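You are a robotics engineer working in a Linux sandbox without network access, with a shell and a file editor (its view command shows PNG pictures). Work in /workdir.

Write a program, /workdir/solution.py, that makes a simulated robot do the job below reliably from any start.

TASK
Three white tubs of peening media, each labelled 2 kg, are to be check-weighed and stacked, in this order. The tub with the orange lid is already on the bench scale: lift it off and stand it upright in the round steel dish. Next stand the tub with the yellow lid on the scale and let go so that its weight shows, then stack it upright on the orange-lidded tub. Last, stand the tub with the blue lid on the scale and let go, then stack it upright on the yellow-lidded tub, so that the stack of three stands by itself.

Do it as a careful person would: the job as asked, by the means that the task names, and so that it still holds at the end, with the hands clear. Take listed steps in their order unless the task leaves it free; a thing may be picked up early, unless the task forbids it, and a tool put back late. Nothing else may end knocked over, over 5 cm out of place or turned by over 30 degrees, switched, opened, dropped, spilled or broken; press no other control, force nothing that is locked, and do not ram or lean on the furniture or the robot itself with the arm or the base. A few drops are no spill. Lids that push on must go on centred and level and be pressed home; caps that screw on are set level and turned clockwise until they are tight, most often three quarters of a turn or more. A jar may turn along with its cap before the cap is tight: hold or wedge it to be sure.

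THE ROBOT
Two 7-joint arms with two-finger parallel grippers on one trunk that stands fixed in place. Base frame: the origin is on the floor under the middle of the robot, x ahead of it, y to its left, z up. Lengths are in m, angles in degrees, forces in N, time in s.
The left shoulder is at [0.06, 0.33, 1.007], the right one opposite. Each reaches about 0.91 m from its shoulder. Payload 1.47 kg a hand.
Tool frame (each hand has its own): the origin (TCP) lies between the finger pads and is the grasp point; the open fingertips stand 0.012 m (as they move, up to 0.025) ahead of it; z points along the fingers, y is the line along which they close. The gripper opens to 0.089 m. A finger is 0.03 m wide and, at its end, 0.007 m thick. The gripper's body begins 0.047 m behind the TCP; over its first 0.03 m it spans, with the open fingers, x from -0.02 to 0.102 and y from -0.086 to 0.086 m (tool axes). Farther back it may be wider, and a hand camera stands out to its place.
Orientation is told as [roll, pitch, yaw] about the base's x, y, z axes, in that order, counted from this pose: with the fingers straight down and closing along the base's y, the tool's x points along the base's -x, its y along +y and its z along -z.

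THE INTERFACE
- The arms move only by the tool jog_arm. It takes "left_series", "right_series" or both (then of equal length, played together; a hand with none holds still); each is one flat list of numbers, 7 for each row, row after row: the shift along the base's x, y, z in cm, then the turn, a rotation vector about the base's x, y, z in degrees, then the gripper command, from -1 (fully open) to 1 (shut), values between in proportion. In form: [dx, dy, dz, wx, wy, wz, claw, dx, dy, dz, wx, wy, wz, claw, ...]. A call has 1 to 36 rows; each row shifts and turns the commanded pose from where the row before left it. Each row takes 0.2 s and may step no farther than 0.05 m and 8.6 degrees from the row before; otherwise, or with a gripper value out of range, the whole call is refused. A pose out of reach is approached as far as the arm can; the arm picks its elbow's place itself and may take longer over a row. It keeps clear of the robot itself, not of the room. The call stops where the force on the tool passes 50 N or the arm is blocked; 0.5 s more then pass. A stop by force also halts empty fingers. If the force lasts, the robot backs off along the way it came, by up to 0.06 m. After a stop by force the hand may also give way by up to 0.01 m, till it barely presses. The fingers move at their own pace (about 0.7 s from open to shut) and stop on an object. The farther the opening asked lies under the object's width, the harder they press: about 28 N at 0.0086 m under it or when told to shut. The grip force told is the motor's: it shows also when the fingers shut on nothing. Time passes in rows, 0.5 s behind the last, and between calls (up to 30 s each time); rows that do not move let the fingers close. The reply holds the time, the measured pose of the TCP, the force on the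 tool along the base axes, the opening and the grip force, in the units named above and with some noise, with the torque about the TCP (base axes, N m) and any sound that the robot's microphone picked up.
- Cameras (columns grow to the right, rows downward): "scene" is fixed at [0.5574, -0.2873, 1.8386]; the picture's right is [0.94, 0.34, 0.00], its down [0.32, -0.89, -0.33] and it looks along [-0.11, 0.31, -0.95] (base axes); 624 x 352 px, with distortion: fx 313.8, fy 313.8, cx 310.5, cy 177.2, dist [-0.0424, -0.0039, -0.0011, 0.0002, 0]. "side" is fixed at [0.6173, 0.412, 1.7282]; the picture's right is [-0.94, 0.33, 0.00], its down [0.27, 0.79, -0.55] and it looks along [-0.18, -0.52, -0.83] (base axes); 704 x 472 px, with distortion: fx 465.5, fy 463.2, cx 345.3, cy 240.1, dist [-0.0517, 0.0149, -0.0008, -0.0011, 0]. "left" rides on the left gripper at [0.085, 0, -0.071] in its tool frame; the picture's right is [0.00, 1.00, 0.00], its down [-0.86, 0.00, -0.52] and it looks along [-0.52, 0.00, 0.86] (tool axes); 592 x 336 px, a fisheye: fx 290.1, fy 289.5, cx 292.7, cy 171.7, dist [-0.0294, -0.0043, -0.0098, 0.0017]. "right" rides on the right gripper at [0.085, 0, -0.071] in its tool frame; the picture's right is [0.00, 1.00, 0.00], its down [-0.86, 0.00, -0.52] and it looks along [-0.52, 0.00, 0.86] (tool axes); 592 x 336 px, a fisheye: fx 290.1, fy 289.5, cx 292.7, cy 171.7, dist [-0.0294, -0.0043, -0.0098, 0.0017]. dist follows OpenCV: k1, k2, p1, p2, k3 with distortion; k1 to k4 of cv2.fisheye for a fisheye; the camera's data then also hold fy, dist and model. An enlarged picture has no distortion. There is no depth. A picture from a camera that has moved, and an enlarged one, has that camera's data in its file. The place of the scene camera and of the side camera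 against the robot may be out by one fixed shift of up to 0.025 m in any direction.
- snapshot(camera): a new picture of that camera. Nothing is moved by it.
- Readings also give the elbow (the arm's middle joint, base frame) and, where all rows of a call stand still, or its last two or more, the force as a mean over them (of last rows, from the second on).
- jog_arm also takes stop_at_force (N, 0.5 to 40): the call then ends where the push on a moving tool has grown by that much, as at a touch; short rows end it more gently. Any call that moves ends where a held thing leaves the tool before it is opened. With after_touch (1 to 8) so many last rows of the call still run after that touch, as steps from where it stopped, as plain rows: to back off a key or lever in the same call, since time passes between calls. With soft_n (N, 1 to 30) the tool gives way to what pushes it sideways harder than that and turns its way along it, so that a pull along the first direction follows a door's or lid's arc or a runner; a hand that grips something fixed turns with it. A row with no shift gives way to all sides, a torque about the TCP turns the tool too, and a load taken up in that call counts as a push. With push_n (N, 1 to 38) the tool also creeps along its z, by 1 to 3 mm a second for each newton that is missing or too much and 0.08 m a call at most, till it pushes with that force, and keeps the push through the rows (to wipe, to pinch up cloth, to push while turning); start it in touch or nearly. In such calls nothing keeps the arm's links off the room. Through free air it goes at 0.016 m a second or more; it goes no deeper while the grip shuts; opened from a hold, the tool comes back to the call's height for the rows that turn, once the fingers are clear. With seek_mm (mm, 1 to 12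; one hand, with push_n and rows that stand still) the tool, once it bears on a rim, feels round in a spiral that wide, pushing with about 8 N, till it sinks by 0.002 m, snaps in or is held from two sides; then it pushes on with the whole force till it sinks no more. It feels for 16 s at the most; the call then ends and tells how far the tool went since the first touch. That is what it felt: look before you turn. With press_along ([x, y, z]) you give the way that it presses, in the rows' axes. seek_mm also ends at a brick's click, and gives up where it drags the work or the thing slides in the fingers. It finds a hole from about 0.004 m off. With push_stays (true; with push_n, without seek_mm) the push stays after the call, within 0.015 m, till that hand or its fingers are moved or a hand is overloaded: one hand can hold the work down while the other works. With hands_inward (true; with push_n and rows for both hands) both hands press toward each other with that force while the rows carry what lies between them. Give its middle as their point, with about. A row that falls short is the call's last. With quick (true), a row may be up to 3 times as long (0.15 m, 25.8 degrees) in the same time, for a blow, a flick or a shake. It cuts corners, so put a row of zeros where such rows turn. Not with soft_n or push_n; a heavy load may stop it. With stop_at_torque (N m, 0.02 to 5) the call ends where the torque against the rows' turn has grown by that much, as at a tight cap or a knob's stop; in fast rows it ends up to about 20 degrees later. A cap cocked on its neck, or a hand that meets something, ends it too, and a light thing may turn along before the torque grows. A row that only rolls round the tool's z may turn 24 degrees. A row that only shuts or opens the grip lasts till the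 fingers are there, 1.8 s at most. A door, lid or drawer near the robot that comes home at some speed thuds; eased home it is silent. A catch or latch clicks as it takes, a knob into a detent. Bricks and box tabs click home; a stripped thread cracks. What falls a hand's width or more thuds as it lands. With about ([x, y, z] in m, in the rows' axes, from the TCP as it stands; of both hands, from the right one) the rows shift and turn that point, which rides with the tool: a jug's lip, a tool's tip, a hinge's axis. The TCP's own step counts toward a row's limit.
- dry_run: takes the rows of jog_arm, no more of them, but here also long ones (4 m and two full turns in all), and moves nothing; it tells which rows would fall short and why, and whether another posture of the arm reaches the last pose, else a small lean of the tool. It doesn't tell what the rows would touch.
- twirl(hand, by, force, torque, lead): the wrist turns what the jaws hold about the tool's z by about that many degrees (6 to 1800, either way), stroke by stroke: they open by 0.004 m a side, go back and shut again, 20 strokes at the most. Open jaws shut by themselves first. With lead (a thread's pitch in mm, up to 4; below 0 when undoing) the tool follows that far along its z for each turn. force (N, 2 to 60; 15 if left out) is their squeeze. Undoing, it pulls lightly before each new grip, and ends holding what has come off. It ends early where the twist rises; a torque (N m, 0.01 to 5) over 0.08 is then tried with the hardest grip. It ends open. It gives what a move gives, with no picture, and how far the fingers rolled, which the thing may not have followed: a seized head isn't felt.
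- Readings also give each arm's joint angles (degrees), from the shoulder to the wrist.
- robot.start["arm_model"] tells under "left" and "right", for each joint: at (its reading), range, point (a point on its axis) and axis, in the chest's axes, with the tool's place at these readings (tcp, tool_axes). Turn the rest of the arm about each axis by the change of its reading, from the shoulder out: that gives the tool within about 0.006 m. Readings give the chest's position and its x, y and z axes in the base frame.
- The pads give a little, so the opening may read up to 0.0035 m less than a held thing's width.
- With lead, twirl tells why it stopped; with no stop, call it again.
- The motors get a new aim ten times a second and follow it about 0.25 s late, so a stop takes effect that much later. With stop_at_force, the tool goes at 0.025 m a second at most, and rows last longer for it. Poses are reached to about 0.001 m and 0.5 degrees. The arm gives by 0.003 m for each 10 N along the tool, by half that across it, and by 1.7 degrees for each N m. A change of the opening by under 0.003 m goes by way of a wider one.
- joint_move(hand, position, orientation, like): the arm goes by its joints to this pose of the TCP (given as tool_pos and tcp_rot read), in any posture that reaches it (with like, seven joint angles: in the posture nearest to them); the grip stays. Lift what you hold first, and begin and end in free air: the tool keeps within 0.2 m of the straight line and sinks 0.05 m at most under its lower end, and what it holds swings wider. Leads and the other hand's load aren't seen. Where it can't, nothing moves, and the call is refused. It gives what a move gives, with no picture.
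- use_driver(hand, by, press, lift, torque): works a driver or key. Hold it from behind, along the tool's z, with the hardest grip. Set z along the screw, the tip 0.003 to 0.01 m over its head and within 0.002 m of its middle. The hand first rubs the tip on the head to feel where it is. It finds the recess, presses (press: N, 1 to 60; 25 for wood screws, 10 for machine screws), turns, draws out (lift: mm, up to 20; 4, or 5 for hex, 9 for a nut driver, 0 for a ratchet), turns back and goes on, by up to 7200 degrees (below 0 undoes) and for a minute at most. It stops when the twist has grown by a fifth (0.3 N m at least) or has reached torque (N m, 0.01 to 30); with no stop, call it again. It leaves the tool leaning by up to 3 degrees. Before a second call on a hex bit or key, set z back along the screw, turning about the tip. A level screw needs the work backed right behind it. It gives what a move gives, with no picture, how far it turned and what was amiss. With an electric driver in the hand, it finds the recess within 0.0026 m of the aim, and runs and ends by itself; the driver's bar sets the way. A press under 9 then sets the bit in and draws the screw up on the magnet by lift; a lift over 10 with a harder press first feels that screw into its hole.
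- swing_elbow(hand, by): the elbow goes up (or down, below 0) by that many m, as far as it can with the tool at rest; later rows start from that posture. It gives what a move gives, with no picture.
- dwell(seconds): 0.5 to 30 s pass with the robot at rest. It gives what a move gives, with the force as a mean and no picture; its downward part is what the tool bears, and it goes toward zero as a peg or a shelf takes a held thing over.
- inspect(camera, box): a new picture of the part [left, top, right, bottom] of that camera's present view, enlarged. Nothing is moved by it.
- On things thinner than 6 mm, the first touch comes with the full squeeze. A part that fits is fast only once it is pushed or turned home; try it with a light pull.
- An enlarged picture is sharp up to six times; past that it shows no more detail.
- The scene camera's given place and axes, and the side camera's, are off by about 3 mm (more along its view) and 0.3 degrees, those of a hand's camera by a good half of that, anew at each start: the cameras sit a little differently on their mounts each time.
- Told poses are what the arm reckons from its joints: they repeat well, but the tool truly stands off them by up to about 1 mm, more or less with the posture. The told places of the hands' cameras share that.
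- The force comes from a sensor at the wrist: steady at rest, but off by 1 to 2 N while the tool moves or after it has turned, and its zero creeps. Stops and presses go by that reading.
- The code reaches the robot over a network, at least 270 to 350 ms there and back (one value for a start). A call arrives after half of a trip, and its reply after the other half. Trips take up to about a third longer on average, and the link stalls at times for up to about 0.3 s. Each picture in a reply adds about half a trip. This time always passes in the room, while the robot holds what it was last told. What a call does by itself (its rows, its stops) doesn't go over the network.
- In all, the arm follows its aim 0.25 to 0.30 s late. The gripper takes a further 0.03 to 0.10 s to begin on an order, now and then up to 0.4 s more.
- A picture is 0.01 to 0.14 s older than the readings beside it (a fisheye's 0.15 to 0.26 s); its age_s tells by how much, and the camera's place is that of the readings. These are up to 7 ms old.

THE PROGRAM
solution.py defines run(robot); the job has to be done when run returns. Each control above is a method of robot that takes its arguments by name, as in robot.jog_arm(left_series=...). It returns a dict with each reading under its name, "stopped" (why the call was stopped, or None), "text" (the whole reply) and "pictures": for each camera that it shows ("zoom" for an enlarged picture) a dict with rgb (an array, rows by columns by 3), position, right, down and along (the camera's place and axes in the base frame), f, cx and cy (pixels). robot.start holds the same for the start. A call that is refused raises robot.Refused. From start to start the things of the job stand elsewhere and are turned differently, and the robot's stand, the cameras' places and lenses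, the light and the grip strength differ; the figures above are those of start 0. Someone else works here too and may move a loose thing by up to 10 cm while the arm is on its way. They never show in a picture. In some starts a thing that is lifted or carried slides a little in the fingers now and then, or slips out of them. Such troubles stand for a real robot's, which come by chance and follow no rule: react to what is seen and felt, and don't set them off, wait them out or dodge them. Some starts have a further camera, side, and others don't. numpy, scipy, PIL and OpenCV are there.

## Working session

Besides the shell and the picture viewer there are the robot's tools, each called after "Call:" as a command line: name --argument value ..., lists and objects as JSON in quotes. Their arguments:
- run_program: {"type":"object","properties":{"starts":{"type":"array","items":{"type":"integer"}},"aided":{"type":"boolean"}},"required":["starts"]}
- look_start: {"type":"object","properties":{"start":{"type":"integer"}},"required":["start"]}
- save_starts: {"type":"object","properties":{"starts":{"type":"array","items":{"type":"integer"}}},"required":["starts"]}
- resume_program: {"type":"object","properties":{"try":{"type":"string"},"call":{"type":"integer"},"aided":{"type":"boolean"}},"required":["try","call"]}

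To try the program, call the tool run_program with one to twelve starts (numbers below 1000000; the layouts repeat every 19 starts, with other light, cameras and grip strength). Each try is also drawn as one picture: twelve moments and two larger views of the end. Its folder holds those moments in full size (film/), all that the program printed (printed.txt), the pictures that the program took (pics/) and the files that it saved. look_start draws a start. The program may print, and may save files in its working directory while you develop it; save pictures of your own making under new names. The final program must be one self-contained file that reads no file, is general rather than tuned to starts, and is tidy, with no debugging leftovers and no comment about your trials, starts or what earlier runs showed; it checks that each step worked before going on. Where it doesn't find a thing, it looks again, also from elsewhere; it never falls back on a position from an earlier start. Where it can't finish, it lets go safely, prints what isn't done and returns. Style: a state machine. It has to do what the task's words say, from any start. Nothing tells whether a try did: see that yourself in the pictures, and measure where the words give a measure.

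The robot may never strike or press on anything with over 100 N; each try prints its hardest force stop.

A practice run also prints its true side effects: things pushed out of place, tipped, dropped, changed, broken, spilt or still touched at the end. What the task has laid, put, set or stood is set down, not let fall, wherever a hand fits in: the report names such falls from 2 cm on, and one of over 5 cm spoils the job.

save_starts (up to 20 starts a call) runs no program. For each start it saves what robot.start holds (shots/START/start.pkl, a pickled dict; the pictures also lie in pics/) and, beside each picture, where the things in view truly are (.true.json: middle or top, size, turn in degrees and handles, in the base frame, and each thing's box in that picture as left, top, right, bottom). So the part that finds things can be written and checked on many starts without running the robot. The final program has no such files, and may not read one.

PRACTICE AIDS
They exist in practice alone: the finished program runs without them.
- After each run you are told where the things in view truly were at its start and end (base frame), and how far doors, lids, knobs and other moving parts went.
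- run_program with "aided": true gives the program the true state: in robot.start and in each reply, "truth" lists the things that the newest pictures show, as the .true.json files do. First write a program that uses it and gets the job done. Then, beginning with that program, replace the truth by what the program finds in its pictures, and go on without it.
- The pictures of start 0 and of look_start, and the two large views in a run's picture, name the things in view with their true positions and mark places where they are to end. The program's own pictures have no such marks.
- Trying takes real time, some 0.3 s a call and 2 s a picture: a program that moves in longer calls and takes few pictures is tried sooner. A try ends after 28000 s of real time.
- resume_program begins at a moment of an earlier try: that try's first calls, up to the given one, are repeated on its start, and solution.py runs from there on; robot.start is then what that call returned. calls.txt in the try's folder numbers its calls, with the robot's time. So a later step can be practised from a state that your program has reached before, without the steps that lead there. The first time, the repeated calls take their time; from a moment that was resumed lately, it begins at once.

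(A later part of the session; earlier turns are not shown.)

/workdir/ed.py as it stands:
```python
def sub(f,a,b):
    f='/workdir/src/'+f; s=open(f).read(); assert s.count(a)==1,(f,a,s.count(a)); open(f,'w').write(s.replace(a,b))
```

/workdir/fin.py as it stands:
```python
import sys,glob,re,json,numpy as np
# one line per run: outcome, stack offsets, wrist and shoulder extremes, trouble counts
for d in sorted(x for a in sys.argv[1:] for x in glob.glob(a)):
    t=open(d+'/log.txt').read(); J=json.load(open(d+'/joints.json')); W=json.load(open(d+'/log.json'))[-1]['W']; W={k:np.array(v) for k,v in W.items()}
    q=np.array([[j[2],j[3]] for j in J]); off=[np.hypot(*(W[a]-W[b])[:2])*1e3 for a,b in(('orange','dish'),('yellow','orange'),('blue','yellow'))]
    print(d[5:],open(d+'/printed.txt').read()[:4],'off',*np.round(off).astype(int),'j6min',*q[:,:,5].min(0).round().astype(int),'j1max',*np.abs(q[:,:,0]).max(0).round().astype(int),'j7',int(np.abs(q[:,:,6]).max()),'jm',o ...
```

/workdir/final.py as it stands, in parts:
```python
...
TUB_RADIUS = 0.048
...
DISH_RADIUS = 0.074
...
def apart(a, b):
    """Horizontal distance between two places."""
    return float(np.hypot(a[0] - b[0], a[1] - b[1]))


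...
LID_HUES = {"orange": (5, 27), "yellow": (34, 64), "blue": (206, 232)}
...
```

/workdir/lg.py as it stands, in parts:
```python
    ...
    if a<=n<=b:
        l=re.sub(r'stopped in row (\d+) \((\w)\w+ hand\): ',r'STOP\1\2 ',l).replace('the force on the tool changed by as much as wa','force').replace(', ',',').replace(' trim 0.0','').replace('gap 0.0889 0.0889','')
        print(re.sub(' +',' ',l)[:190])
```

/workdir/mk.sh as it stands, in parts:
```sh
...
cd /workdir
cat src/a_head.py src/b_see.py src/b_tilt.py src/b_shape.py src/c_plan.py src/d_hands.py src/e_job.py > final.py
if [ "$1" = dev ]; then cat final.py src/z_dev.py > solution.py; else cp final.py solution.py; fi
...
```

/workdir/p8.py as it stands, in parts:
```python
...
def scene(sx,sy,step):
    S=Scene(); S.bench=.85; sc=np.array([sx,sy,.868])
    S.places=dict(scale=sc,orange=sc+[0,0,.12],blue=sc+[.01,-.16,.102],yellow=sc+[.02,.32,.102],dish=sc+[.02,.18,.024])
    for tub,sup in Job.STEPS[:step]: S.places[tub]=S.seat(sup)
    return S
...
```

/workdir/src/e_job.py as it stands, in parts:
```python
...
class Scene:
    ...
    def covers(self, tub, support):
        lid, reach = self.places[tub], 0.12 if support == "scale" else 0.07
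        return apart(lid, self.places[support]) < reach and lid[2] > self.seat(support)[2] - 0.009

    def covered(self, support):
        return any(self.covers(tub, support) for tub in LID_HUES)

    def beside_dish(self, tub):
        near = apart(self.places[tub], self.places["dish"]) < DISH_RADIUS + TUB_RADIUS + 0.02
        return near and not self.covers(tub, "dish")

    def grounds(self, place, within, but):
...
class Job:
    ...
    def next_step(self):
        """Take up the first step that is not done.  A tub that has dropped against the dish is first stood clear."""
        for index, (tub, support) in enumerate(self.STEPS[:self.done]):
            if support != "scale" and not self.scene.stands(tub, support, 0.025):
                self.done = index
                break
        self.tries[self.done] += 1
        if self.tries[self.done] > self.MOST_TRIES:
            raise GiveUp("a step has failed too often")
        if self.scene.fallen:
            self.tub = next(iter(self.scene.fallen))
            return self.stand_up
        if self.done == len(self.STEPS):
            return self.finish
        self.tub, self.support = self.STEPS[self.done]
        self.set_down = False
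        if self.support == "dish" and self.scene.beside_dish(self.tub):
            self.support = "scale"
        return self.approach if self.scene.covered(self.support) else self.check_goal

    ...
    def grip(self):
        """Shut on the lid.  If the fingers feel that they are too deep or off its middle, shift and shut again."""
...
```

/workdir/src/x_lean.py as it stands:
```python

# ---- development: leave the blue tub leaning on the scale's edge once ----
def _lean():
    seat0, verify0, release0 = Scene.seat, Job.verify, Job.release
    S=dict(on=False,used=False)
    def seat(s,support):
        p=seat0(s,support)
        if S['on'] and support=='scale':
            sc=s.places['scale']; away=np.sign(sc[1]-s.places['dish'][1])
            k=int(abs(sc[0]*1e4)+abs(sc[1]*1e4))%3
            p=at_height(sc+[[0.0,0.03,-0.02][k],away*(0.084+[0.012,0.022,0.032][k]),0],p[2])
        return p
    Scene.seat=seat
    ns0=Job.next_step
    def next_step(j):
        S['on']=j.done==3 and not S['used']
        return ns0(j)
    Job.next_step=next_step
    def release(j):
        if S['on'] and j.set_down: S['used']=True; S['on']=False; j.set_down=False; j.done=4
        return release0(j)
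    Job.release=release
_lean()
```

```bash
cd /workdir && for s in 78 79 80 81 82 83; do echo == $s; f=runs/055_start$s/log.txt; n=$(grep -n 'release blue scale' $f | head -1 | cut -d: -f1); tail -n +$n $f | grep -v '^carry\|^next_step' | sed -e 's/stopped in row/STOP/; s/, /,/g; s/ trim 0.0//; s/gap 0.0889 0.0889//' | awk '/^(lower)/{c++} c<1' | grep -v 'tcp.*\] *$' | cut -c1-170 | head -34; done
```

```text
== 78
release blue scale done 3
   !! MOVED blue [530,-214,988] [534,-238,994] tilt 20
    #129 t=269.4 tcp[530,-215,972] F[[0.4,-0.4,-0.9],[-0.1,0.2,-0.6]] gap 0.0888 0.0888 trim 3.8   
    #130 t=273.2 tcp[532,-215,1024] F[[-0.0,0.2,-0.4],[0.0,0.1,0.4]] gap 0.0888 0.0888   
   sees blue [530,-215,986] err [-4,23,-8]
verify blue scale done 4
   sees blue [534,-254,969] err [0,-16,-25]
check_goal blue yellow done 4
    #133 t=281.4 tcp[545,57,1262] F[[-0.1,0.3,-0.3],[0.1,0.2,0.4]] gap 0.0888 0.0888   
   sees orange [549,59,982] err [1,0,-2]
   sees yellow [549,57,1101] err [1,-1,-3]
   sees dish [549,59,886] err [-1,-1,-6]
approach blue yellow done 4
    #136 t=288.6 tcp[532,-254,1010] F[[0.0,0.2,-0.2],[0.0,0.0,0.3]] gap 0.0888 0.0888   
   sees blue [535,-255,971] err [1,-17,-23]
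grip blue yellow done 4 [100. -85.] [45. 45.] 12
    #139 t=291.7 tcp[532,-255,1012] F[[-0.1,0.0,-0.3],[-0.1,0.2,0.2]] gap 0.0888 0.0888   
    #140 t=296.7 tcp[534,-254,959] F[[-1.6,4.2,3.5],[0.3,-0.1,0.4]] gap 0.0888 0.0888  STOP 21 (left hand): the force on the tool changed by as much as  
    #141 t=298.8 tcp[534,-254,961] F[[-0.3,2.2,-1.2],[0.3,-0.2,0.0]] gap 0.0888 0.0888   
    #144 t=301.9 tcp[534,-254,961] F[[1.0,0.1,2.2],[0.2,2.4,0.1]] gap 0.0888 0.08 true [534,-238,994] tilt 20  
    #145 t=304.0 tcp[534,-255,961] F[[1.2,0.5,2.0],[0.1,0.3,-0.2]] gap 0.0892 0.0888   
    #146 t=306.5 tcp[533,-256,965] F[[2.0,-1.1,0.8],[-0.0,0.4,0.2]] gap 0.0888 0.0888   
    #147 t=308.6 tcp[534,-255,966] F[[0.3,1.1,0.9],[-0.3,-0.6,0.6]] gap 0.0836 0.0796 true [534,-238,994] tilt 20  
    #148 t=310.7 tcp[533,-255,965] F[[-1.2,-0.6,0.5],[0.0,-0.2,0.1]] gap 0.0888 0.0888   
    #149 t=313.0 tcp[533,-255,969] F[[-1.9,-1.1,0.1],[0.0,-0.3,-0.0]] gap 0.0888 0.0888   
    #150 t=315.3 tcp[533,-255,969] F[[-1.9,1.7,1.5],[2.5,-0.7,-0.2]] gap 0.0784 0.0796 true [535,-238,994] tilt 20  
lift blue yellow done 4
    #151 t=318.0 tcp[533,-256,972] F[[-3.2,2.8,-6.1],[3.0,-2.7,-13.1]] gap 0.0784 0.0796 true [534,-245,991] tilt 13  
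    #152 t=319.7 tcp[533,-256,972] F[[-2.8,2.4,-7.2],[2.1,-3.1,-9.6]] gap 0.0784 0.0796 trim 1.7 true [534,-245,991] tilt 13  
    #153 t=323.5 tcp[513,-255,1121] F[[-2.9,3.2,-8.1],[2.8,-3.0,-12.0]] gap 0.0784 0.0796 trim 1.7 true [515,-248,1137] tilt 9  
    #154 t=327.9 tcp[506,-193,1240] F[[-2.7,3.9,-8.9],[2.5,-3.6,-11.4]] gap 0.0784 0.0796 trim 1.7 true [507,-187,1254] tilt 8  
    #155 t=331.4 tcp[527,-68,1240] F[[-1.9,2.9,-11.4],[1.9,-2.6,-8.8]] gap 0.0784 0.0796 trim 1.7 true [529,-62,1254] tilt 8  
    #158 t=335.9 tcp[549,57,1241] F[[-1.7,2.2,-13.3],[1.6,-2.1,-6.8]] gap 0.0784 0.0796 trim 1.7 true [551,63,1256] tilt 8  
    #159 t=337.6 tcp[549,57,1243] F[[-0.8,2.8,-12.0],[0.7,-2.6,-8.0]] gap 0.0784 0.0796 trim 0.1 true [551,63,1256] tilt 8  
== 79
release blue scale done 3
   !! MOVED blue [531,-165,988] [539,-189,994] tilt 19
    #120 t=250.7 tcp[531,-167,974] F[[-0.1,0.2,0.1],[-0.1,-0.2,-0.8]] gap 0.0888 0.0888 trim 2.2   
    #121 t=254.3 tcp[531,-165,1025] F[[0.1,0.2,0.1],[0.1,-0.0,-0.2]] gap 0.0888 0.0888   
   sees blue [531,-167,988] err [-8,22,-6]
verify blue scale done 4
   sees blue [539,-207,972] err [0,-18,-22]
check_goal blue yellow done 4
    #124 t=261.4 tcp[532,1,1286] F[[-0.1,0.4,0.2],[-0.0,-0.1,0.0]] gap 0.0888 0.0888   
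    #125 t=265.1 tcp[545,107,1266] F[[-0.0,0.2,0.4],[0.1,0.0,-0.0]] gap 0.0888 0.0888   
   sees orange [548,106,984] err [-2,-3,0]
   sees yellow [547,106,1105] err [-1,-3,1]
   sees dish [548,106,891] err [-2,-4,-1]
approach blue yellow done 4
    #128 t=272.4 tcp[536,-207,1013] F[[0.1,0.1,0.3],[0.0,-0.1,-0.0]] gap 0.0888 0.0888   
   sees blue [538,-207,974] err [-1,-18,-20]
grip blue yellow done 4 [105. -80.] [45. 45.] 11
    #131 t=275.5 tcp[535,-208,1014] F[[0.1,0.2,0.1],[0.1,-0.0,-0.3]] gap 0.0888 0.0888   
    #132 t=280.8 tcp[538,-206,961] F[[1.5,1.9,2.0],[-0.3,0.1,0.1]] gap 0.0888 0.0888   
    #135 t=283.8 tcp[538,-206,962] F[[-0.7,4.2,3.8],[1.8,-1.8,0.2]] gap 0.0876 0.0788 true [538,-189,993] tilt 19  
    #136 t=286.8 tcp[537,-205,962] F[[-1.5,-1.7,-1.5],[0.2,-0.2,-0.3]] gap 0.0888 0.0888   
    #137 t=288.3 tcp[538,-207,961] F[[-1.6,-0.8,-1.5],[0.4,-0.1,-0.1]] gap 0.0888 0.0888  STOP 3 (left hand): the force on the tool changed by as much as w 
    #138 t=290.6 tcp[539,-207,963] F[[-3.0,3.5,3.2],[3.4,-0.4,0.4]] gap 0.086 0.0788 true [539,-190,994] tilt 19  
    #139 t=293.0 tcp[539,-206,963] F[[0.2,-0.8,-0.5],[-0.2,0.0,-0.1]] gap 0.0888 0.0888   
    #140 t=295.1 tcp[536,-208,965] F[[0.6,-1.4,1.2],[0.0,-0.1,-0.2]] gap 0.0888 0.0888  STOP 6 (left hand): the force on the tool changed by as much as w 
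    #141 t=297.8 tcp[538,-207,965] F[[-0.2,3.0,0.4],[3.0,-0.4,1.2]] gap 0.0848 0.0792 true [538,-190,993] tilt 19  
release blue yellow done 4
    #142 t=300.3 tcp[537,-207,965] F[[-0.4,0.3,-1.4],[0.5,-0.0,0.3]] gap 0.0888 0.0888   
    #143 t=304.0 tcp[535,-208,1019] F[[-0.4,0.2,-1.4],[0.1,0.1,0.1]] gap 0.0888 0.0888   
   sees blue [539,-207,974] err [1,-17,-19]
verify blue yellow done 4
   sees blue [538,-208,974] err [0,-18,-19]
check_goal blue yellow done 4
    #146 t=311.0 tcp[546,106,1266] F[[-0.6,0.3,-1.3],[-0.1,0.1,0.1]] gap 0.0888 0.0888   
== 80
release blue scale done 3
   !! MOVED blue [659,-176,988] [668,-190,997] tilt 19
    #155 t=326.8 tcp[658,-178,977] F[[0.0,0.3,-0.1],[0.7,1.0,0.2]] gap 0.0888 0.0888   
    #156 t=330.5 tcp[657,-178,1024] F[[-0.2,0.4,0.1],[-0.5,0.1,0.3]] gap 0.0888 0.0888   
   sees blue [659,-178,991] err [-10,12,-6]
verify blue scale done 4
   sees blue [670,-205,977] err [1,-15,-20]
check_goal blue yellow done 4
    #159 t=341.1 tcp[641,110,1267] F[[-0.2,1.0,-0.0],[-0.7,-0.0,0.3]] gap 0.0888 0.0888   
   sees orange [650,109,987] err [2,-1,3]
   sees yellow [649,109,1107] err [1,-1,3]
   sees dish [650,110,889] err [0,0,-3]
approach blue yellow done 4
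    #162 t=350.6 tcp[662,-207,1018] F[[-0.0,0.6,-0.2],[-1.0,-0.1,0.2]] gap 0.0888 0.0888   
   sees blue [671,-206,978] err [2,-16,-19]
grip blue yellow done 4 [115. -85.] [55. 55.] 12
    #165 t=353.8 tcp[663,-208,1019] F[[-0.4,0.6,0.1],[-1.0,-0.2,0.4]] gap 0.0888 0.0888   
    #166 t=358.7 tcp[666,-207,964] F[[0.4,0.6,0.5],[-0.1,0.4,0.1]] gap 0.0888 0.0888   
    #169 t=362.2 tcp[666,-206,964] F[[1.8,1.2,0.2],[-4.1,-2.0,0.9]] gap 0.0848 0.078 true [669,-190,997] tilt 19  
    #170 t=364.7 tcp[665,-207,964] F[[1.1,0.7,-0.2],[0.0,-0.1,0.2]] gap 0.0888 0.0888   
    #171 t=366.6 tcp[666,-207,966] F[[0.5,0.4,-1.8],[0.0,-0.5,-0.1]] gap 0.0888 0.0888  STOP 6 (left hand): the force on the tool changed by as much as w 
    #172 t=369.3 tcp[667,-207,968] F[[3.1,0.9,3.7],[-4.9,-2.8,2.6]] gap 0.0828 0.078 true [670,-191,997] tilt 19  
    #173 t=372.2 tcp[667,-207,968] F[[-0.8,-1.0,1.1],[0.0,-0.5,-0.2]] gap 0.0888 0.0888   
    #174 t=374.6 tcp[665,-207,967] F[[0.2,1.6,1.2],[-0.1,0.6,0.4]] gap 0.0888 0.0888   
    #175 t=376.7 tcp[666,-206,969] F[[0.3,2.4,0.1],[-1.2,-1.5,2.3]] gap 0.0812 0.0784 true [671,-191,996] tilt 18  
lift blue yellow done 4
    #176 t=378.6 tcp[665,-212,972] F[[1.2,-4.4,-0.3],[0.3,-2.8,-3.3]] gap 0.0728 0.0784 true [671,-199,992] tilt 15 STOP 6 (left hand): the held thing left the tool; the 
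    #177 t=381.9 tcp[666,-206,984] F[[-5.3,0.9,-3.9],[4.3,-3.6,-16.4]] gap 0.0728 0.0784 true [673,-201,996] tilt 8  
    #178 t=383.6 tcp[666,-206,983] F[[-4.5,0.8,-7.0],[3.7,-3.3,-13.8]] gap 0.0728 0.0784 trim 3.1 true [673,-201,996] tilt 8  
    #179 t=385.3 tcp[666,-206,982] F[[-4.0,0.5,-8.4],[3.4,-3.2,-12.0]] gap 0.0728 0.0784 trim 4.8 true [673,-200,995] tilt 8  
    #181 t=391.2 tcp[645,-206,1127] F[[-1.0,-2.4,0.1],[0.3,0.2,0.1]] gap 0.0888 0.0 true [655,-254,970] tilt 0  
    #182 t=393.9 tcp[642,-197,1154] F[[-1.0,-2.4,0.0],[0.2,0.3,-0.1]] gap 0.0888 0.0 true [655,-254,970] tilt 0  
release blue yellow done 4
    #183 t=396.4 tcp[642,-197,1154] F[[-0.9,-2.4,-0.0],[0.2,0.3,0.0]] gap 0.0888 0.0888   
== 81
release blue scale done 3
   !! MOVED blue [579,-165,988] [588,-187,999] tilt 21
    #123 t=258.1 tcp[579,-166,974] F[[0.1,0.0,-0.8],[-0.6,-0.4,-1.3]] gap 0.0887 0.0887 trim 2.1   
    #124 t=261.8 tcp[579,-165,1019] F[[0.2,-0.1,-0.1],[-0.2,0.0,0.2]] gap 0.0887 0.0887   
   sees blue [580,-165,988] err [-8,22,-11]
verify blue scale done 4
   sees blue [588,-204,972] err [0,-17,-27]
check_goal blue yellow done 4
    #127 t=270.6 tcp[595,108,1264] F[[0.0,-0.1,-0.0],[-0.2,0.0,0.5]] gap 0.0887 0.0887   
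   sees orange [598,108,983] err [0,-1,-1]
   sees yellow [598,108,1103] err [0,0,-1]
   sees dish [598,108,888] err [-2,-2,-4]
approach blue yellow done 4
    #130 t=279.5 tcp[585,-204,1012] F[[0.0,0.0,-0.2],[-0.1,0.0,0.3]] gap 0.0887 0.0887   
   sees blue [589,-205,973] err [1,-18,-26]
grip blue yellow done 4 [105. -80.] [50. 50.] 12
    #133 t=282.5 tcp[587,-206,1014] F[[-0.1,0.2,-0.0],[-0.3,0.1,0.2]] gap 0.0887 0.0887   
    #134 t=287.3 tcp[588,-205,963] F[[0.7,0.3,0.5],[-0.2,0.1,0.6]] gap 0.0891 0.0887  STOP 20 (left hand): the force on the tool changed by as much as  
    #135 t=289.4 tcp[588,-205,964] F[[0.2,1.1,0.0],[-0.1,-0.1,0.1]] gap 0.0887 0.0887   
    #138 t=292.5 tcp[589,-204,964] F[[4.9,-1.6,2.6],[-3.2,-0.3,0.6]] gap 0.0884 0.0796 true [588,-187,999] tilt 21  
    #139 t=295.4 tcp[590,-204,965] F[[0.0,-1.0,0.0],[-0.5,-0.0,0.2]] gap 0.0887 0.0887   
    #140 t=297.9 tcp[586,-205,968] F[[1.8,0.3,-0.6],[-0.7,-0.2,-0.5]] gap 0.0887 0.0887   
    #141 t=300.0 tcp[588,-204,969] F[[0.9,2.4,0.6],[-3.0,-2.6,3.8]] gap 0.0843 0.0796 true [588,-187,998] tilt 20  
    #142 t=302.5 tcp[588,-204,969] F[[-2.1,-1.5,0.5],[0.7,0.2,0.5]] gap 0.0887 0.0887   
    #143 t=304.8 tcp[586,-206,972] F[[-2.1,-1.4,0.5],[0.9,0.3,0.5]] gap 0.0887 0.0887   
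    #144 t=306.9 tcp[587,-206,973] F[[1.6,-3.4,1.8],[-2.0,1.4,0.4]] gap 0.0779 0.0799 true [588,-187,998] tilt 20  
lift blue yellow done 4
    #145 t=309.5 tcp[586,-205,975] F[[1.8,-3.0,-5.4],[-1.9,2.5,-12.0]] gap 0.0779 0.0799 true [588,-190,995] tilt 15  
    #146 t=313.6 tcp[567,-203,1128] F[[1.2,-2.0,-8.1],[-1.2,2.1,-12.0]] gap 0.0779 0.0799 true [571,-196,1139] tilt 8  
    #147 t=318.2 tcp[558,-141,1246] F[[1.4,-1.7,-7.9],[-1.3,1.8,-12.2]] gap 0.0775 0.0799 true [562,-135,1257] tilt 8  
    #148 t=321.7 tcp[577,-16,1246] F[[1.3,-1.4,-9.3],[-1.4,1.4,-10.8]] gap 0.0775 0.0799 true [582,-10,1257] tilt 8  
    #151 t=326.3 tcp[598,109,1246] F[[1.8,-1.4,-9.8],[-1.8,1.4,-10.2]] gap 0.0775 0.0799 true [602,115,1256] tilt 8  
== 82
release blue scale done 3
   !! MOVED blue [581,-217,988] [590,-238,997] tilt 20
    #127 t=271.0 tcp[581,-217,973] F[[0.6,-0.1,-0.2],[-0.6,-0.5,-1.0]] gap 0.0887 0.0887 trim 1.8   
    #128 t=274.6 tcp[580,-215,1022] F[[0.2,-0.3,0.1],[-0.1,-0.0,0.3]] gap 0.0887 0.0887   
   sees blue [581,-216,988] err [-9,22,-9]
verify blue scale done 4
   sees blue [589,-253,969] err [-1,-15,-28]
check_goal blue yellow done 4
    #131 t=284.1 tcp[595,59,1264] F[[-0.0,-0.2,0.4],[-0.0,0.0,0.4]] gap 0.0887 0.0887   
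   sees orange [597,59,984] err [-1,1,0]
   sees yellow [596,59,1103] err [-1,1,-1]
   sees dish [596,59,887] err [-4,-1,-5]
approach blue yellow done 4
    #134 t=293.1 tcp[588,-253,1010] F[[-0.0,-0.4,0.1],[0.1,-0.1,0.3]] gap 0.0887 0.0887   
   sees blue [589,-254,973] err [-1,-16,-24]
grip blue yellow done 4 [105. -80.] [50. 50.] 12
    #137 t=296.1 tcp[588,-254,1014] F[[0.3,-0.1,0.2],[-0.2,-0.1,0.3]] gap 0.0887 0.0887   
    #138 t=300.8 tcp[589,-254,962] F[[2.0,0.1,-0.3],[-0.0,-0.3,0.2]] gap 0.0887 0.0887  STOP 19 (left hand): the force on the tool changed by as much as  
    #139 t=302.8 tcp[589,-253,964] F[[1.1,2.4,0.3],[0.2,-0.0,0.1]] gap 0.0887 0.0887   
    #142 t=305.7 tcp[589,-253,965] F[[1.0,3.4,3.7],[-1.3,-1.4,-0.0]] gap 0.0861 0.0803 true [589,-239,997] tilt 20  
    #143 t=308.6 tcp[590,-253,965] F[[-0.7,-2.2,-0.4],[-0.2,-0.1,-0.4]] gap 0.0887 0.0887   
    #144 t=310.8 tcp[588,-255,966] F[[0.0,0.2,0.6],[-0.5,-0.1,-0.1]] gap 0.0887 0.0887   
    #145 t=312.8 tcp[589,-254,967] F[[4.5,-2.7,-0.9],[-5.4,-1.5,2.9]] gap 0.0856 0.0809 true [590,-239,997] tilt 20  
    #146 t=315.3 tcp[589,-254,967] F[[-0.8,-2.6,-1.0],[-0.0,0.2,0.0]] gap 0.0887 0.0887   
    #147 t=316.7 tcp[587,-255,970] F[[-0.4,-1.5,2.0],[0.3,0.0,-0.0]] gap 0.0887 0.0887  STOP 3 (right hand): the force on the tool changed by as much as  
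    #148 t=318.9 tcp[588,-254,971] F[[1.8,3.8,3.0],[-1.2,-1.5,0.4]] gap 0.0777 0.0803 true [590,-240,996] tilt 19  
lift blue yellow done 4
    #149 t=321.7 tcp[587,-255,972] F[[2.7,1.6,-8.2],[-2.6,-2.8,-13.2]] gap 0.0777 0.0803 true [588,-243,995] tilt 16  
    #150 t=323.4 tcp[587,-255,972] F[[2.9,1.3,-9.4],[-3.0,-2.5,-12.7]] gap 0.0777 0.0803 trim 1.2 true [588,-243,995] tilt 16  
    #151 t=327.2 tcp[569,-254,1123] F[[2.1,4.9,-5.2],[-2.4,-6.1,-17.6]] gap 0.0745 0.0803 trim 1.2 true [571,-251,1135] tilt 9  
    #152 t=328.8 tcp[569,-254,1122] F[[2.0,4.7,-8.6],[-2.2,-6.0,-14.4]] gap 0.0745 0.0803 trim 4.4 true [571,-250,1134] tilt 9  
    #153 t=330.4 tcp[569,-254,1121] F[[1.2,5.5,-10.6],[-1.3,-6.6,-12.2]] gap 0.0745 0.0803 trim 5.8 true [572,-250,1134] tilt 9  
    #154 t=334.7 tcp[559,-193,1240] F[[1.4,5.9,-9.8],[-1.9,-7.2,-13.2]] gap 0.0684 0.0809 trim 5.8 true [562,-191,1248] tilt 9  
    #155 t=337.9 tcp[559,-189,1239] F[[-0.8,-0.8,-2.8],[0.2,-0.4,-20.0]] gap 0.0887 0.0803 trim 5.8 true [563,-192,1241] tilt 4  
== 83
release blue scale done 3
   !! MOVED blue [528,-214,988] [535,-238,995] tilt 20
    #124 t=262.0 tcp[528,-215,975] F[[0.2,-0.2,-0.1],[-0.2,-0.1,-1.2]] gap 0.0888 0.0888 trim 1.7   
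    #125 t=265.6 tcp[529,-216,1021] F[[-0.0,0.0,0.3],[-0.1,-0.1,-0.3]] gap 0.0888 0.0888   
   sees blue [529,-215,989] err [-6,23,-6]
verify blue scale done 4
   sees blue [534,-255,977] err [-1,-17,-18]
check_goal blue yellow done 4
    #128 t=273.9 tcp[546,58,1266] F[[0.2,-0.1,0.3],[0.0,-0.3,0.0]] gap 0.0888 0.0888   
   sees orange [548,58,985] err [-2,-1,1]
   sees yellow [548,58,1105] err [-1,-1,1]
   sees dish [548,59,890] err [-2,-1,-2]
approach blue yellow done 4
    #131 t=282.4 tcp[532,-255,1017] F[[0.3,-0.0,0.2],[0.1,-0.3,-0.2]] gap 0.0888 0.0888   
   sees blue [535,-256,975] err [0,-18,-20]
grip blue yellow done 4 [100. -85.] [50. 50.] 11
    #134 t=285.6 tcp[532,-256,1016] F[[-0.0,-0.1,0.1],[0.1,-0.2,-0.1]] gap 0.0888 0.0888   
    #135 t=290.6 tcp[535,-254,963] F[[-0.8,4.5,4.2],[-0.2,-0.1,-0.3]] gap 0.0892 0.0888  STOP 21 (left hand): the force on the tool changed by as much as  
    #136 t=292.7 tcp[535,-254,963] F[[-0.7,2.6,-0.8],[0.2,0.0,0.0]] gap 0.0892 0.0888   
    #139 t=296.6 tcp[535,-255,964] F[[1.5,1.8,0.7],[-0.5,-0.5,0.0]] gap 0.0884 0.08 true [535,-239,996] tilt 21  
    #140 t=300.3 tcp[535,-255,964] F[[0.8,-2.3,0.7],[0.0,0.1,-0.8]] gap 0.0888 0.0888   
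    #141 t=302.8 tcp[533,-258,969] F[[2.0,-2.2,1.2],[-0.3,-0.1,-0.2]] gap 0.0888 0.0888   
    #142 t=304.9 tcp[534,-256,971] F[[0.7,-1.0,4.1],[0.4,-0.2,0.3]] gap 0.0784 0.0796 true [535,-238,995] tilt 19  
lift blue yellow done 4
    #143 t=307.6 tcp[534,-256,975] F[[-0.7,2.0,-2.5],[-0.7,-2.7,-15.9]] gap 0.0784 0.0796 true [535,-247,990] tilt 11  
    #144 t=309.2 tcp[533,-256,975] F[[-0.4,2.0,-7.5],[-1.3,-3.0,-10.7]] gap 0.0784 0.0796 trim 3.3 true [535,-247,990] tilt 11  
    #145 t=313.7 tcp[533,-255,1175] F[[-0.6,1.9,-10.7],[-0.8,-2.5,-9.9]] gap 0.0784 0.0796 trim 3.3 true [535,-250,1185] tilt 6  
    #146 t=318.6 tcp[539,-130,1244] F[[-0.7,3.8,-12.3],[-0.5,-4.0,-8.4]] gap 0.0784 0.0796 trim 3.3 true [541,-126,1254] tilt 5  
    #147 t=321.2 tcp[542,-68,1245] F[[-1.3,3.9,-12.7],[0.0,-4.4,-7.9]] gap 0.0784 0.0796 trim 3.3 true [543,-63,1255] tilt 5  
    #150 t=325.7 tcp[548,57,1245] F[[-0.1,3.5,-13.1],[-1.1,-3.9,-7.2]] gap 0.0784 0.0796 trim 3.3 true [549,62,1255] tilt 6  
    #151 t=327.4 tcp[548,58,1245] F[[-0.3,2.9,-11.4],[-1.1,-3.6,-8.9]] gap 0.0784 0.0796 trim 1.9 true [550,62,1255] tilt 6  
```

```bash
cd /workdir && cat > e31.py <<'EOF'
from ed import sub
sub('e_job.py','''    def beside_dish(self, tub):
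        near = apart(self.places[tub], self.places["dish"]) < DISH_RADIUS + TUB_RADIUS + 0.02
        return near and not self.covers(tub, "dish")
''','''    def astray(self, tub, support):
        """Whether a tub has dropped on its way to the stack, where it may lean or stand against the dish."""
        near_dish = apart(self.places[tub], self.places["dish"]) < DISH_RADIUS + TUB_RADIUS + 0.02
        return (near_dish or support in LID_HUES) and not self.covers(tub, support) and not self.covers(tub, "scale")
''')
sub('e_job.py','''        """Take up the first step that is not done.  A tub that has dropped against the dish is first stood clear."""''',
'''        """Take up the first step that is not done.  A tub gone astray is first stood on the scale, for a sound grip."""''')
sub('e_job.py','''        if self.support == "dish" and self.scene.beside_dish(self.tub):
''','''        if self.scene.astray(self.tub, self.support) and not self.scene.covered("scale"):
''')
EOF
python3 e31.py && sed -i 's/%3$/%3/; s/k=int(abs(sc\[0\]\*1e4)+abs(sc\[1\]\*1e4))%3/k=S.setdefault("k",int(abs(sc[0]*1e6)+abs(sc[1]*1e6))%3)/; s/\[0.012,0.022,0.032\]/[0.014,0.026,0.036]/' src/x_lean.py && ./mk.sh && awk 'length>120' final.py && cat final.py src/x_lean.py src/z_dev.py > solution.py
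```

```text
1291 solution.py
```

Call:
run_program --starts '[84,85,86,87,88,89]' --aided true

```text
start 84: the program ran to its end; ended at 575 s after 269 calls; force stops 0; side effects: none; picture: runs/056_start84/film.png
truly, at the start (base frame, m): coarse steel shot tub middle [0.53, -0.07, 0.928], turned -90.0 degrees; steel parts dish middle [0.55, 0.11, 0.871], turned -90.0 degrees; fine steel shot tub middle [0.55, 0.25, 0.91], turned -90.0 degrees; bench scale middle [0.53, -0.07, 0.859], turned -90.0 degrees; ceramic bead tub middle [0.54, -0.23, 0.91], turned -90.0 degrees; bench scale tare button middle [0.444, -0.125, 0.869], slid to -0.0 (shut 0.0, open 0.002)
truly, at the end (base frame, m): coarse steel shot tub middle [0.548, 0.107, 0.924], turned -75.0 degrees; steel parts dish middle [0.55, 0.11, 0.871], turned -90.0 degrees; fine steel shot tub middle [0.547, 0.106, 1.044], turned -106.0 degrees; bench scale middle [0.53, -0.07, 0.859], turned -90.0 degrees; ceramic bead tub middle [0.547, 0.108, 1.164], turned -132.0 degrees; bench scale tare button middle [0.444, -0.125, 0.869], slid to -0.0 (shut 0.0, open 0.002)
truly, parts that move: bench scale tare button slides from 0 (shut) to 2 (open) mm: -0 at the start, -0 to -0 on the way, -0 at the end; start button slides from 0 (shut) to 4 (open) mm: -0 at the start, -0 to -0 on the way, -0 at the end; stop button slides from 0 (shut) to 4 (open) mm: -0 at the start, -0 to -0 on the way, -0 at the end
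Done: the tubs are weighed and stand stacked in the dish.
tries [1, 1, 1, 1, 4, 1] {} {'search': 1, 'turn_back': 2} t 573.8

start 85: the program ran to its end; ended at 446 s after 207 calls; force stops 0; side effects: none; picture: runs/056_start85/film.png
truly, at the start (base frame, m): coarse steel shot tub middle [0.63, -0.07, 0.928], turned -90.0 degrees; steel parts dish middle [0.65, 0.11, 0.871], turned -90.0 degrees; fine steel shot tub middle [0.65, 0.25, 0.91], turned -90.0 degrees; bench scale middle [0.63, -0.07, 0.859], turned -90.0 degrees; ceramic bead tub middle [0.64, -0.23, 0.91], turned -90.0 degrees; bench scale tare button middle [0.544, -0.125, 0.869], slid to -0.0 (shut 0.0, open 0.002)
truly, at the end (base frame, m): coarse steel shot tub middle [0.649, 0.108, 0.924], turned -91.0 degrees; steel parts dish middle [0.65, 0.11, 0.871], turned -90.0 degrees; fine steel shot tub middle [0.649, 0.108, 1.044], turned -86.0 degrees; bench scale middle [0.63, -0.07, 0.859], turned -90.0 degrees; ceramic bead tub middle [0.649, 0.108, 1.164], turned -117.0 degrees; bench scale tare button middle [0.544, -0.125, 0.869], slid to -0.0 (shut 0.0, open 0.002)
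truly, parts that move: bench scale tare button slides from 0 (shut) to 2 (open) mm: -0 at the start, -0 to -0 on the way, -0 at the end; stop button slides from 0 (shut) to 4 (open) mm: -0 at the start, -0 to -0 on the way, -0 at the end; start button slides from 0 (shut) to 4 (open) mm: -0 at the start, -0 to -0 on the way, -0 at the end; main switch turns from 0 (shut) to 90 (open) degrees: 90 at the start, 90 to 90 on the way, 90 at the end
Done: the tubs are weighed and stand stacked in the dish.
tries [1, 1, 1, 1, 2, 1] {} {'search': 1} t 444.4

start 86: the program ran to its end; ended at 422 s after 198 calls; force stops 0; side effects: none; picture: runs/056_start86/film.png
truly, at the start (base frame, m): coarse steel shot tub middle [0.58, -0.07, 0.928], turned -90.0 degrees; steel parts dish middle [0.6, 0.11, 0.871], turned -90.0 degrees; fine steel shot tub middle [0.6, 0.25, 0.91], turned -90.0 degrees; bench scale middle [0.58, -0.07, 0.859], turned -90.0 degrees; ceramic bead tub middle [0.59, -0.23, 0.91], turned -90.0 degrees; bench scale tare button middle [0.494, -0.125, 0.869], slid to -0.0 (shut 0.0, open 0.002)
truly, at the end (base frame, m): coarse steel shot tub middle [0.598, 0.11, 0.924], turned -80.0 degrees; steel parts dish middle [0.6, 0.109, 0.871], turned -90.0 degrees; fine steel shot tub middle [0.598, 0.111, 1.044], turned -34.0 degrees; bench scale middle [0.58, -0.07, 0.859], turned -90.0 degrees; ceramic bead tub middle [0.597, 0.111, 1.164], turned -157.0 degrees; bench scale tare button middle [0.494, -0.125, 0.869], slid to -0.0 (shut 0.0, open 0.002)
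truly, parts that move: bench scale tare button slides from 0 (shut) to 2 (open) mm: -0 at the start, -0 to -0 on the way, -0 at the end; start button slides from 0 (shut) to 4 (open) mm: -0 at the start, -0 to -0 on the way, -0 at the end; stop button slides from 0 (shut) to 4 (open) mm: -0 at the start, -0 to -0 on the way, -0 at the end; main switch turns from 0 (shut) to 90 (open) degrees: 90 at the start, 90 to 90 on the way, 90 at the end
Done: the tubs are weighed and stand stacked in the dish.
tries [1, 1, 1, 1, 2, 1] {} {'search': 1} t 420.3

start 87: the program ran to its end; ended at 469 s after 227 calls; force stops 0; side effects: none; picture: runs/056_start87/film.png
truly, at the start (base frame, m): coarse steel shot tub middle [0.58, -0.12, 0.928], turned -90.0 degrees; steel parts dish middle [0.6, 0.06, 0.871], turned -90.0 degrees; fine steel shot tub middle [0.6, 0.2, 0.91], turned -90.0 degrees; bench scale middle [0.58, -0.12, 0.859], turned -90.0 degrees; ceramic bead tub middle [0.59, -0.28, 0.91], turned -90.0 degrees
truly, at the end (base frame, m): coarse steel shot tub middle [0.599, 0.062, 0.924], turned -91.0 degrees; steel parts dish middle [0.6, 0.06, 0.871], turned -90.0 degrees; fine steel shot tub middle [0.599, 0.063, 1.044], turned -92.0 degrees; bench scale middle [0.58, -0.12, 0.859], turned -90.0 degrees; ceramic bead tub middle [0.6, 0.064, 1.164], turned -163.0 degrees; bench scale tare button middle [0.494, -0.175, 0.869], slid to -0.0 (shut 0.0, open 0.002)
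truly, parts that move: bench scale tare button slides from 0 (shut) to 2 (open) mm: -0 at the start, -0 to -0 on the way, -0 at the end; start button slides from 0 (shut) to 4 (open) mm: -0 at the start, -0 to -0 on the way, -0 at the end; stop button slides from 0 (shut) to 4 (open) mm: -0 at the start, -0 to -0 on the way, -0 at the end; main switch turns from 0 (shut) to 90 (open) degrees: 90 at the start, 90 to 90 on the way, 90 at the end
Done: the tubs are weighed and stand stacked in the dish.
tries [1, 2, 1, 1, 3, 1] {} {'search': 1} t 467.7

start 88: the program ran to its end; ended at 396 s after 187 calls; force stops 0; side effects: none; picture: runs/056_start88/film.png
truly, at the start (base frame, m): coarse steel shot tub middle [0.53, -0.12, 0.928], turned -90.0 degrees; steel parts dish middle [0.55, 0.06, 0.871], turned -90.0 degrees; fine steel shot tub middle [0.55, 0.2, 0.91], turned -90.0 degrees; bench scale middle [0.53, -0.12, 0.859], turned -90.0 degrees; ceramic bead tub middle [0.54, -0.28, 0.91], turned -90.0 degrees; bench scale tare button middle [0.444, -0.175, 0.869], slid to -0.0 (shut 0.0, open 0.002)
truly, at the end (base frame, m): coarse steel shot tub middle [0.549, 0.06, 0.924], turned -84.0 degrees; steel parts dish middle [0.55, 0.06, 0.871], turned -90.0 degrees; fine steel shot tub middle [0.549, 0.06, 1.044], turned -107.0 degrees; bench scale middle [0.53, -0.12, 0.859], turned -90.0 degrees; ceramic bead tub middle [0.549, 0.06, 1.164], turned -97.0 degrees; bench scale tare button middle [0.444, -0.175, 0.869], slid to -0.0 (shut 0.0, open 0.002)
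truly, parts that move: bench scale tare button slides from 0 (shut) to 2 (open) mm: -0 at the start, -0 to -0 on the way, -0 at the end; start button slides from 0 (shut) to 4 (open) mm: -0 at the start, -0 to -0 on the way, -0 at the end; stop button slides from 0 (shut) to 4 (open) mm: -0 at the start, -0 to -0 on the way, -0 at the end
Done: the tubs are weighed and stand stacked in the dish.
tries [1, 1, 1, 1, 2, 1] {} {'search': 1, 'turn_back': 1} t 394.9

start 89: the program ran to its end; ended at 413 s after 204 calls; force stops 0; side effects: none; picture: runs/056_start89/film.png
truly, at the start (base frame, m): coarse steel shot tub middle [0.53, -0.07, 0.928], turned -90.0 degrees; steel parts dish middle [0.55, 0.11, 0.871], turned -90.0 degrees; fine steel shot tub middle [0.55, 0.25, 0.91], turned -90.0 degrees; bench scale middle [0.53, -0.07, 0.859], turned -90.0 degrees; ceramic bead tub middle [0.54, -0.23, 0.91], turned -90.0 degrees; bench scale tare button middle [0.444, -0.125, 0.869], slid to -0.0 (shut 0.0, open 0.002)
truly, at the end (base frame, m): coarse steel shot tub middle [0.549, 0.11, 0.924], turned -75.0 degrees; steel parts dish middle [0.55, 0.11, 0.871], turned -90.0 degrees; fine steel shot tub middle [0.549, 0.111, 1.044], turned -40.0 degrees; bench scale middle [0.53, -0.07, 0.859], turned -90.0 degrees; ceramic bead tub middle [0.546, 0.113, 1.164], turned -126.0 degrees; bench scale tare button middle [0.444, -0.125, 0.869], slid to -0.0 (shut 0.0, open 0.002)
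truly, parts that move: bench scale tare button slides from 0 (shut) to 2 (open) mm: -0 at the start, -0 to -0 on the way, -0 at the end; start button slides from 0 (shut) to 4 (open) mm: -0 at the start, -0 to -0 on the way, -0 at the end; stop button slides from 0 (shut) to 4 (open) mm: -0 at the start, -0 to -0 on the way, -0 at the end
Done: the tubs are weighed and stand stacked in the dish.
tries [1, 1, 1, 1, 2, 1] {} {'search': 1} t 412.3
```

```bash
cd /workdir && python3 sm.py runs/056_start8[4-9] | cut -c1-260; python3 fin.py 'runs/056*'; grep -n 'turn_back\|^lower\|^put_back' runs/056_start84/log.txt runs/056_start88/log.txt | cut -c1-100
```

```text
runs/056_start84/log.txt
  o>d gap 80/83>78/80 load 11.5 lat 6 tilt 0 !! MOVED yellow [550, 250, 970] [570, 306, 970] tilt 0
  y>s gap 80/80>80/80 load 12.3 lat 5 tilt 1
  y>o gap 80/80>78/80 load 13.9 lat 8 tilt 1
  b>s gap 80/80>80/80 load 13.1 lat 4 tilt 0 !! MOVED blue [530, -167, 988] [533, -189, 993] tilt 19
  b>s gap 85/80>0/78 load 20.7 lat 3 tilt 19 #143F #149F #156LOST turn_back #160F #161F #162F !! MOVED blue [540, -211, 986] [545, -216, 970] tilt 0
  b>s gap 80/84>80/80 load 14.5 lat 4 tilt 1
  b>y gap 80/85>80/0 load 24.3 lat 5 tilt 4 turn_back #223LOST #227F !! MOVED blue [529, -80, 988] [526, -77, 988] tilt 0
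  b>y gap 80/84>79/80 load 15.1 lat 3 tilt 2
runs/056_start85/log.txt
  o>d gap 80/79>80/79 load 13.8 lat 5 tilt 1
  y>s gap 79/79>78/77 load 13.0 lat 4 tilt 2
  y>o gap 80/80>80/80 load 11.2 lat 3 tilt 0
  b>s gap 80/80>80/80 load 15.6 lat 4 tilt 1 !! MOVED blue [662, -181, 988] [664, -190, 994] tilt 19
  b>s gap 87/78>0/78 load 18.0 lat 7 tilt 18 #155LOST !! MOVED blue [623, -77, 992] [623, -77, 988] tilt 0
  b>y gap 78/78>78/78 load 11.8 lat 4 tilt 0
runs/056_start86/log.txt
  o>d gap 79/79>78/79 load 13.6 lat 6 tilt 1
  y>s gap 79/80>79/79 load 12.7 lat 5 tilt 0
  y>o gap 79/80>79/80 load 23.3 lat 4 tilt 3
  b>s gap 79/79>79/79 load 14.0 lat 4 tilt 1 !! MOVED blue [607, -179, 988] [619, -190, 997] tilt 19
  b>s gap 86/79>74/80 load 18.3 lat 3 tilt 19 #156F #157F !! MOVED blue [576, -73, 1011] [570, -67, 988] tilt 0
  b>y gap 79/78>79/78 load 10.9 lat 4 tilt 1
runs/056_start87/log.txt
  o>d gap 80/80>80/80 load 13.5 lat 2 tilt 1
  y>s gap 0/0>0/0 load 0.0 lat 0 tilt 0 !! MOVED yellow [600, 200, 970] [610, 264, 970] tilt 0 #45F
  y>s gap 80/80>76/80 load 17.4 lat 7 tilt 1
  y>o gap 80/80>80/79 load 14.3 lat 4 tilt 1 #103F
  b>s gap 80/79>80/79 load 14.2 lat 4 tilt 0 !! MOVED blue [610, -232, 988] [622, -241, 997] tilt 19
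  b>s gap 86/80>86/80 load 0.0 lat 3 tilt 18 #153F #156F
  b>s gap 86/80>78/80 load 14.0 lat 3 tilt 18 #188F #189F !! MOVED blue [578, -125, 1009] [573, -122, 988] tilt 0
  b>y gap 80/78>80/78 load 11.7 lat 4 tilt 0
runs/056_start88/log.txt
  o>d gap 80/80>79/80 load 13.4 lat 4 tilt 0 #28F !! MOVED yellow [550, 200, 970] [581, 282, 970] tilt 0
  y>s gap 80/80>80/80 load 18.0 lat 4 tilt 3
  y>o gap 80/80>80/80 load 11.5 lat 2 tilt 0
  b>s gap 80/80>80/80 load 13.7 lat 3 tilt 1 !! MOVED blue [509, -240, 988] [509, -245, 990] tilt 16
  b>s gap 86/80>0/70 load 14.8 lat 5 tilt 17 #137F #148LOST turn_back #151LOST
  b>y gap 80/80>80/79 load 15.1 lat 4 tilt 1
runs/056_start89/log.txt
  o>d gap 80/79>80/79 load 12.1 lat 3 tilt 0
  y>s gap 80/80>80/80 load 15.1 lat 4 tilt 2
  y>o gap 79/80>79/79 load 13.6 lat 6 tilt 1
  b>s gap 80/80>80/80 load 21.0 lat 5 tilt 3 !! MOVED blue [559, -180, 989] [564, -189, 994] tilt 19
  b>s gap 85/80>78/80 load 15.4 lat 4 tilt 19 #137F #152F #153F #154F #155F #156F #157F #158F #159F #160F #161F #162F !! MOVED blue [530, -77, 1003] [525, -79, 988] tilt 0
  b>y gap 80/79>80/77 load 20.2 lat 6 tilt 3
056_start84 Done off 4 1 2 j6min 15 -5 j1max 115 155 j7 141 jm 2 lost 2 short 0 F 6 room 0 back 2 moved 4
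056_start85 Done off 2 0 0 j6min 3 33 j1max 145 64 j7 129 jm 1 lost 1 short 0 F 0 room 0 back 0 moved 2
056_start86 Done off 2 1 1 j6min 17 23 j1max 140 77 j7 138 jm 1 lost 0 short 0 F 2 room 0 back 0 moved 2
056_start87 Done off 2 1 1 j6min 20 27 j1max 38 54 j7 135 jm 0 lost 0 short 0 F 6 room 0 back 0 moved 3
056_start88 Done off 1 0 0 j6min 23 23 j1max 48 64 j7 146 jm 0 lost 2 short 0 F 2 room 0 back 1 moved 2
056_start89 Done off 1 1 4 j6min 23 23 j1max 63 70 j7 147 jm 0 lost 0 short 0 F 12 room 0 back 0 moved 2
runs/056_start84/log.txt:31:lower orange dish done 0
runs/056_start84/log.txt:69:lower yellow scale done 1
runs/056_start84/log.txt:102:lower yellow orange done 2
runs/056_start84/log.txt:132:lower blue scale done 3
runs/056_start84/log.txt:171:turn_back blue scale done 4
runs/056_start84/log.txt:175:lower blue scale done 4
runs/056_start84/log.txt:176:put_back blue scale done 4
runs/056_start84/log.txt:213:lower blue scale done 4
runs/056_start84/log.txt:248:turn_back blue yellow done 4
runs/056_start84/log.txt:257:lower blue yellow done 4
runs/056_start84/log.txt:258:put_back blue yellow done 4
runs/056_start84/log.txt:296:lower blue yellow done 4
runs/056_start88/log.txt:29:lower orange dish done 0
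runs/056_start88/log.txt:67:lower yellow scale done 1
runs/056_start88/log.txt:97:lower yellow orange done 2
runs/056_start88/log.txt:124:lower blue scale done 3
runs/056_start88/log.txt:164:turn_back blue scale done 4
runs/056_start88/log.txt:196:lower blue yellow done 4
```

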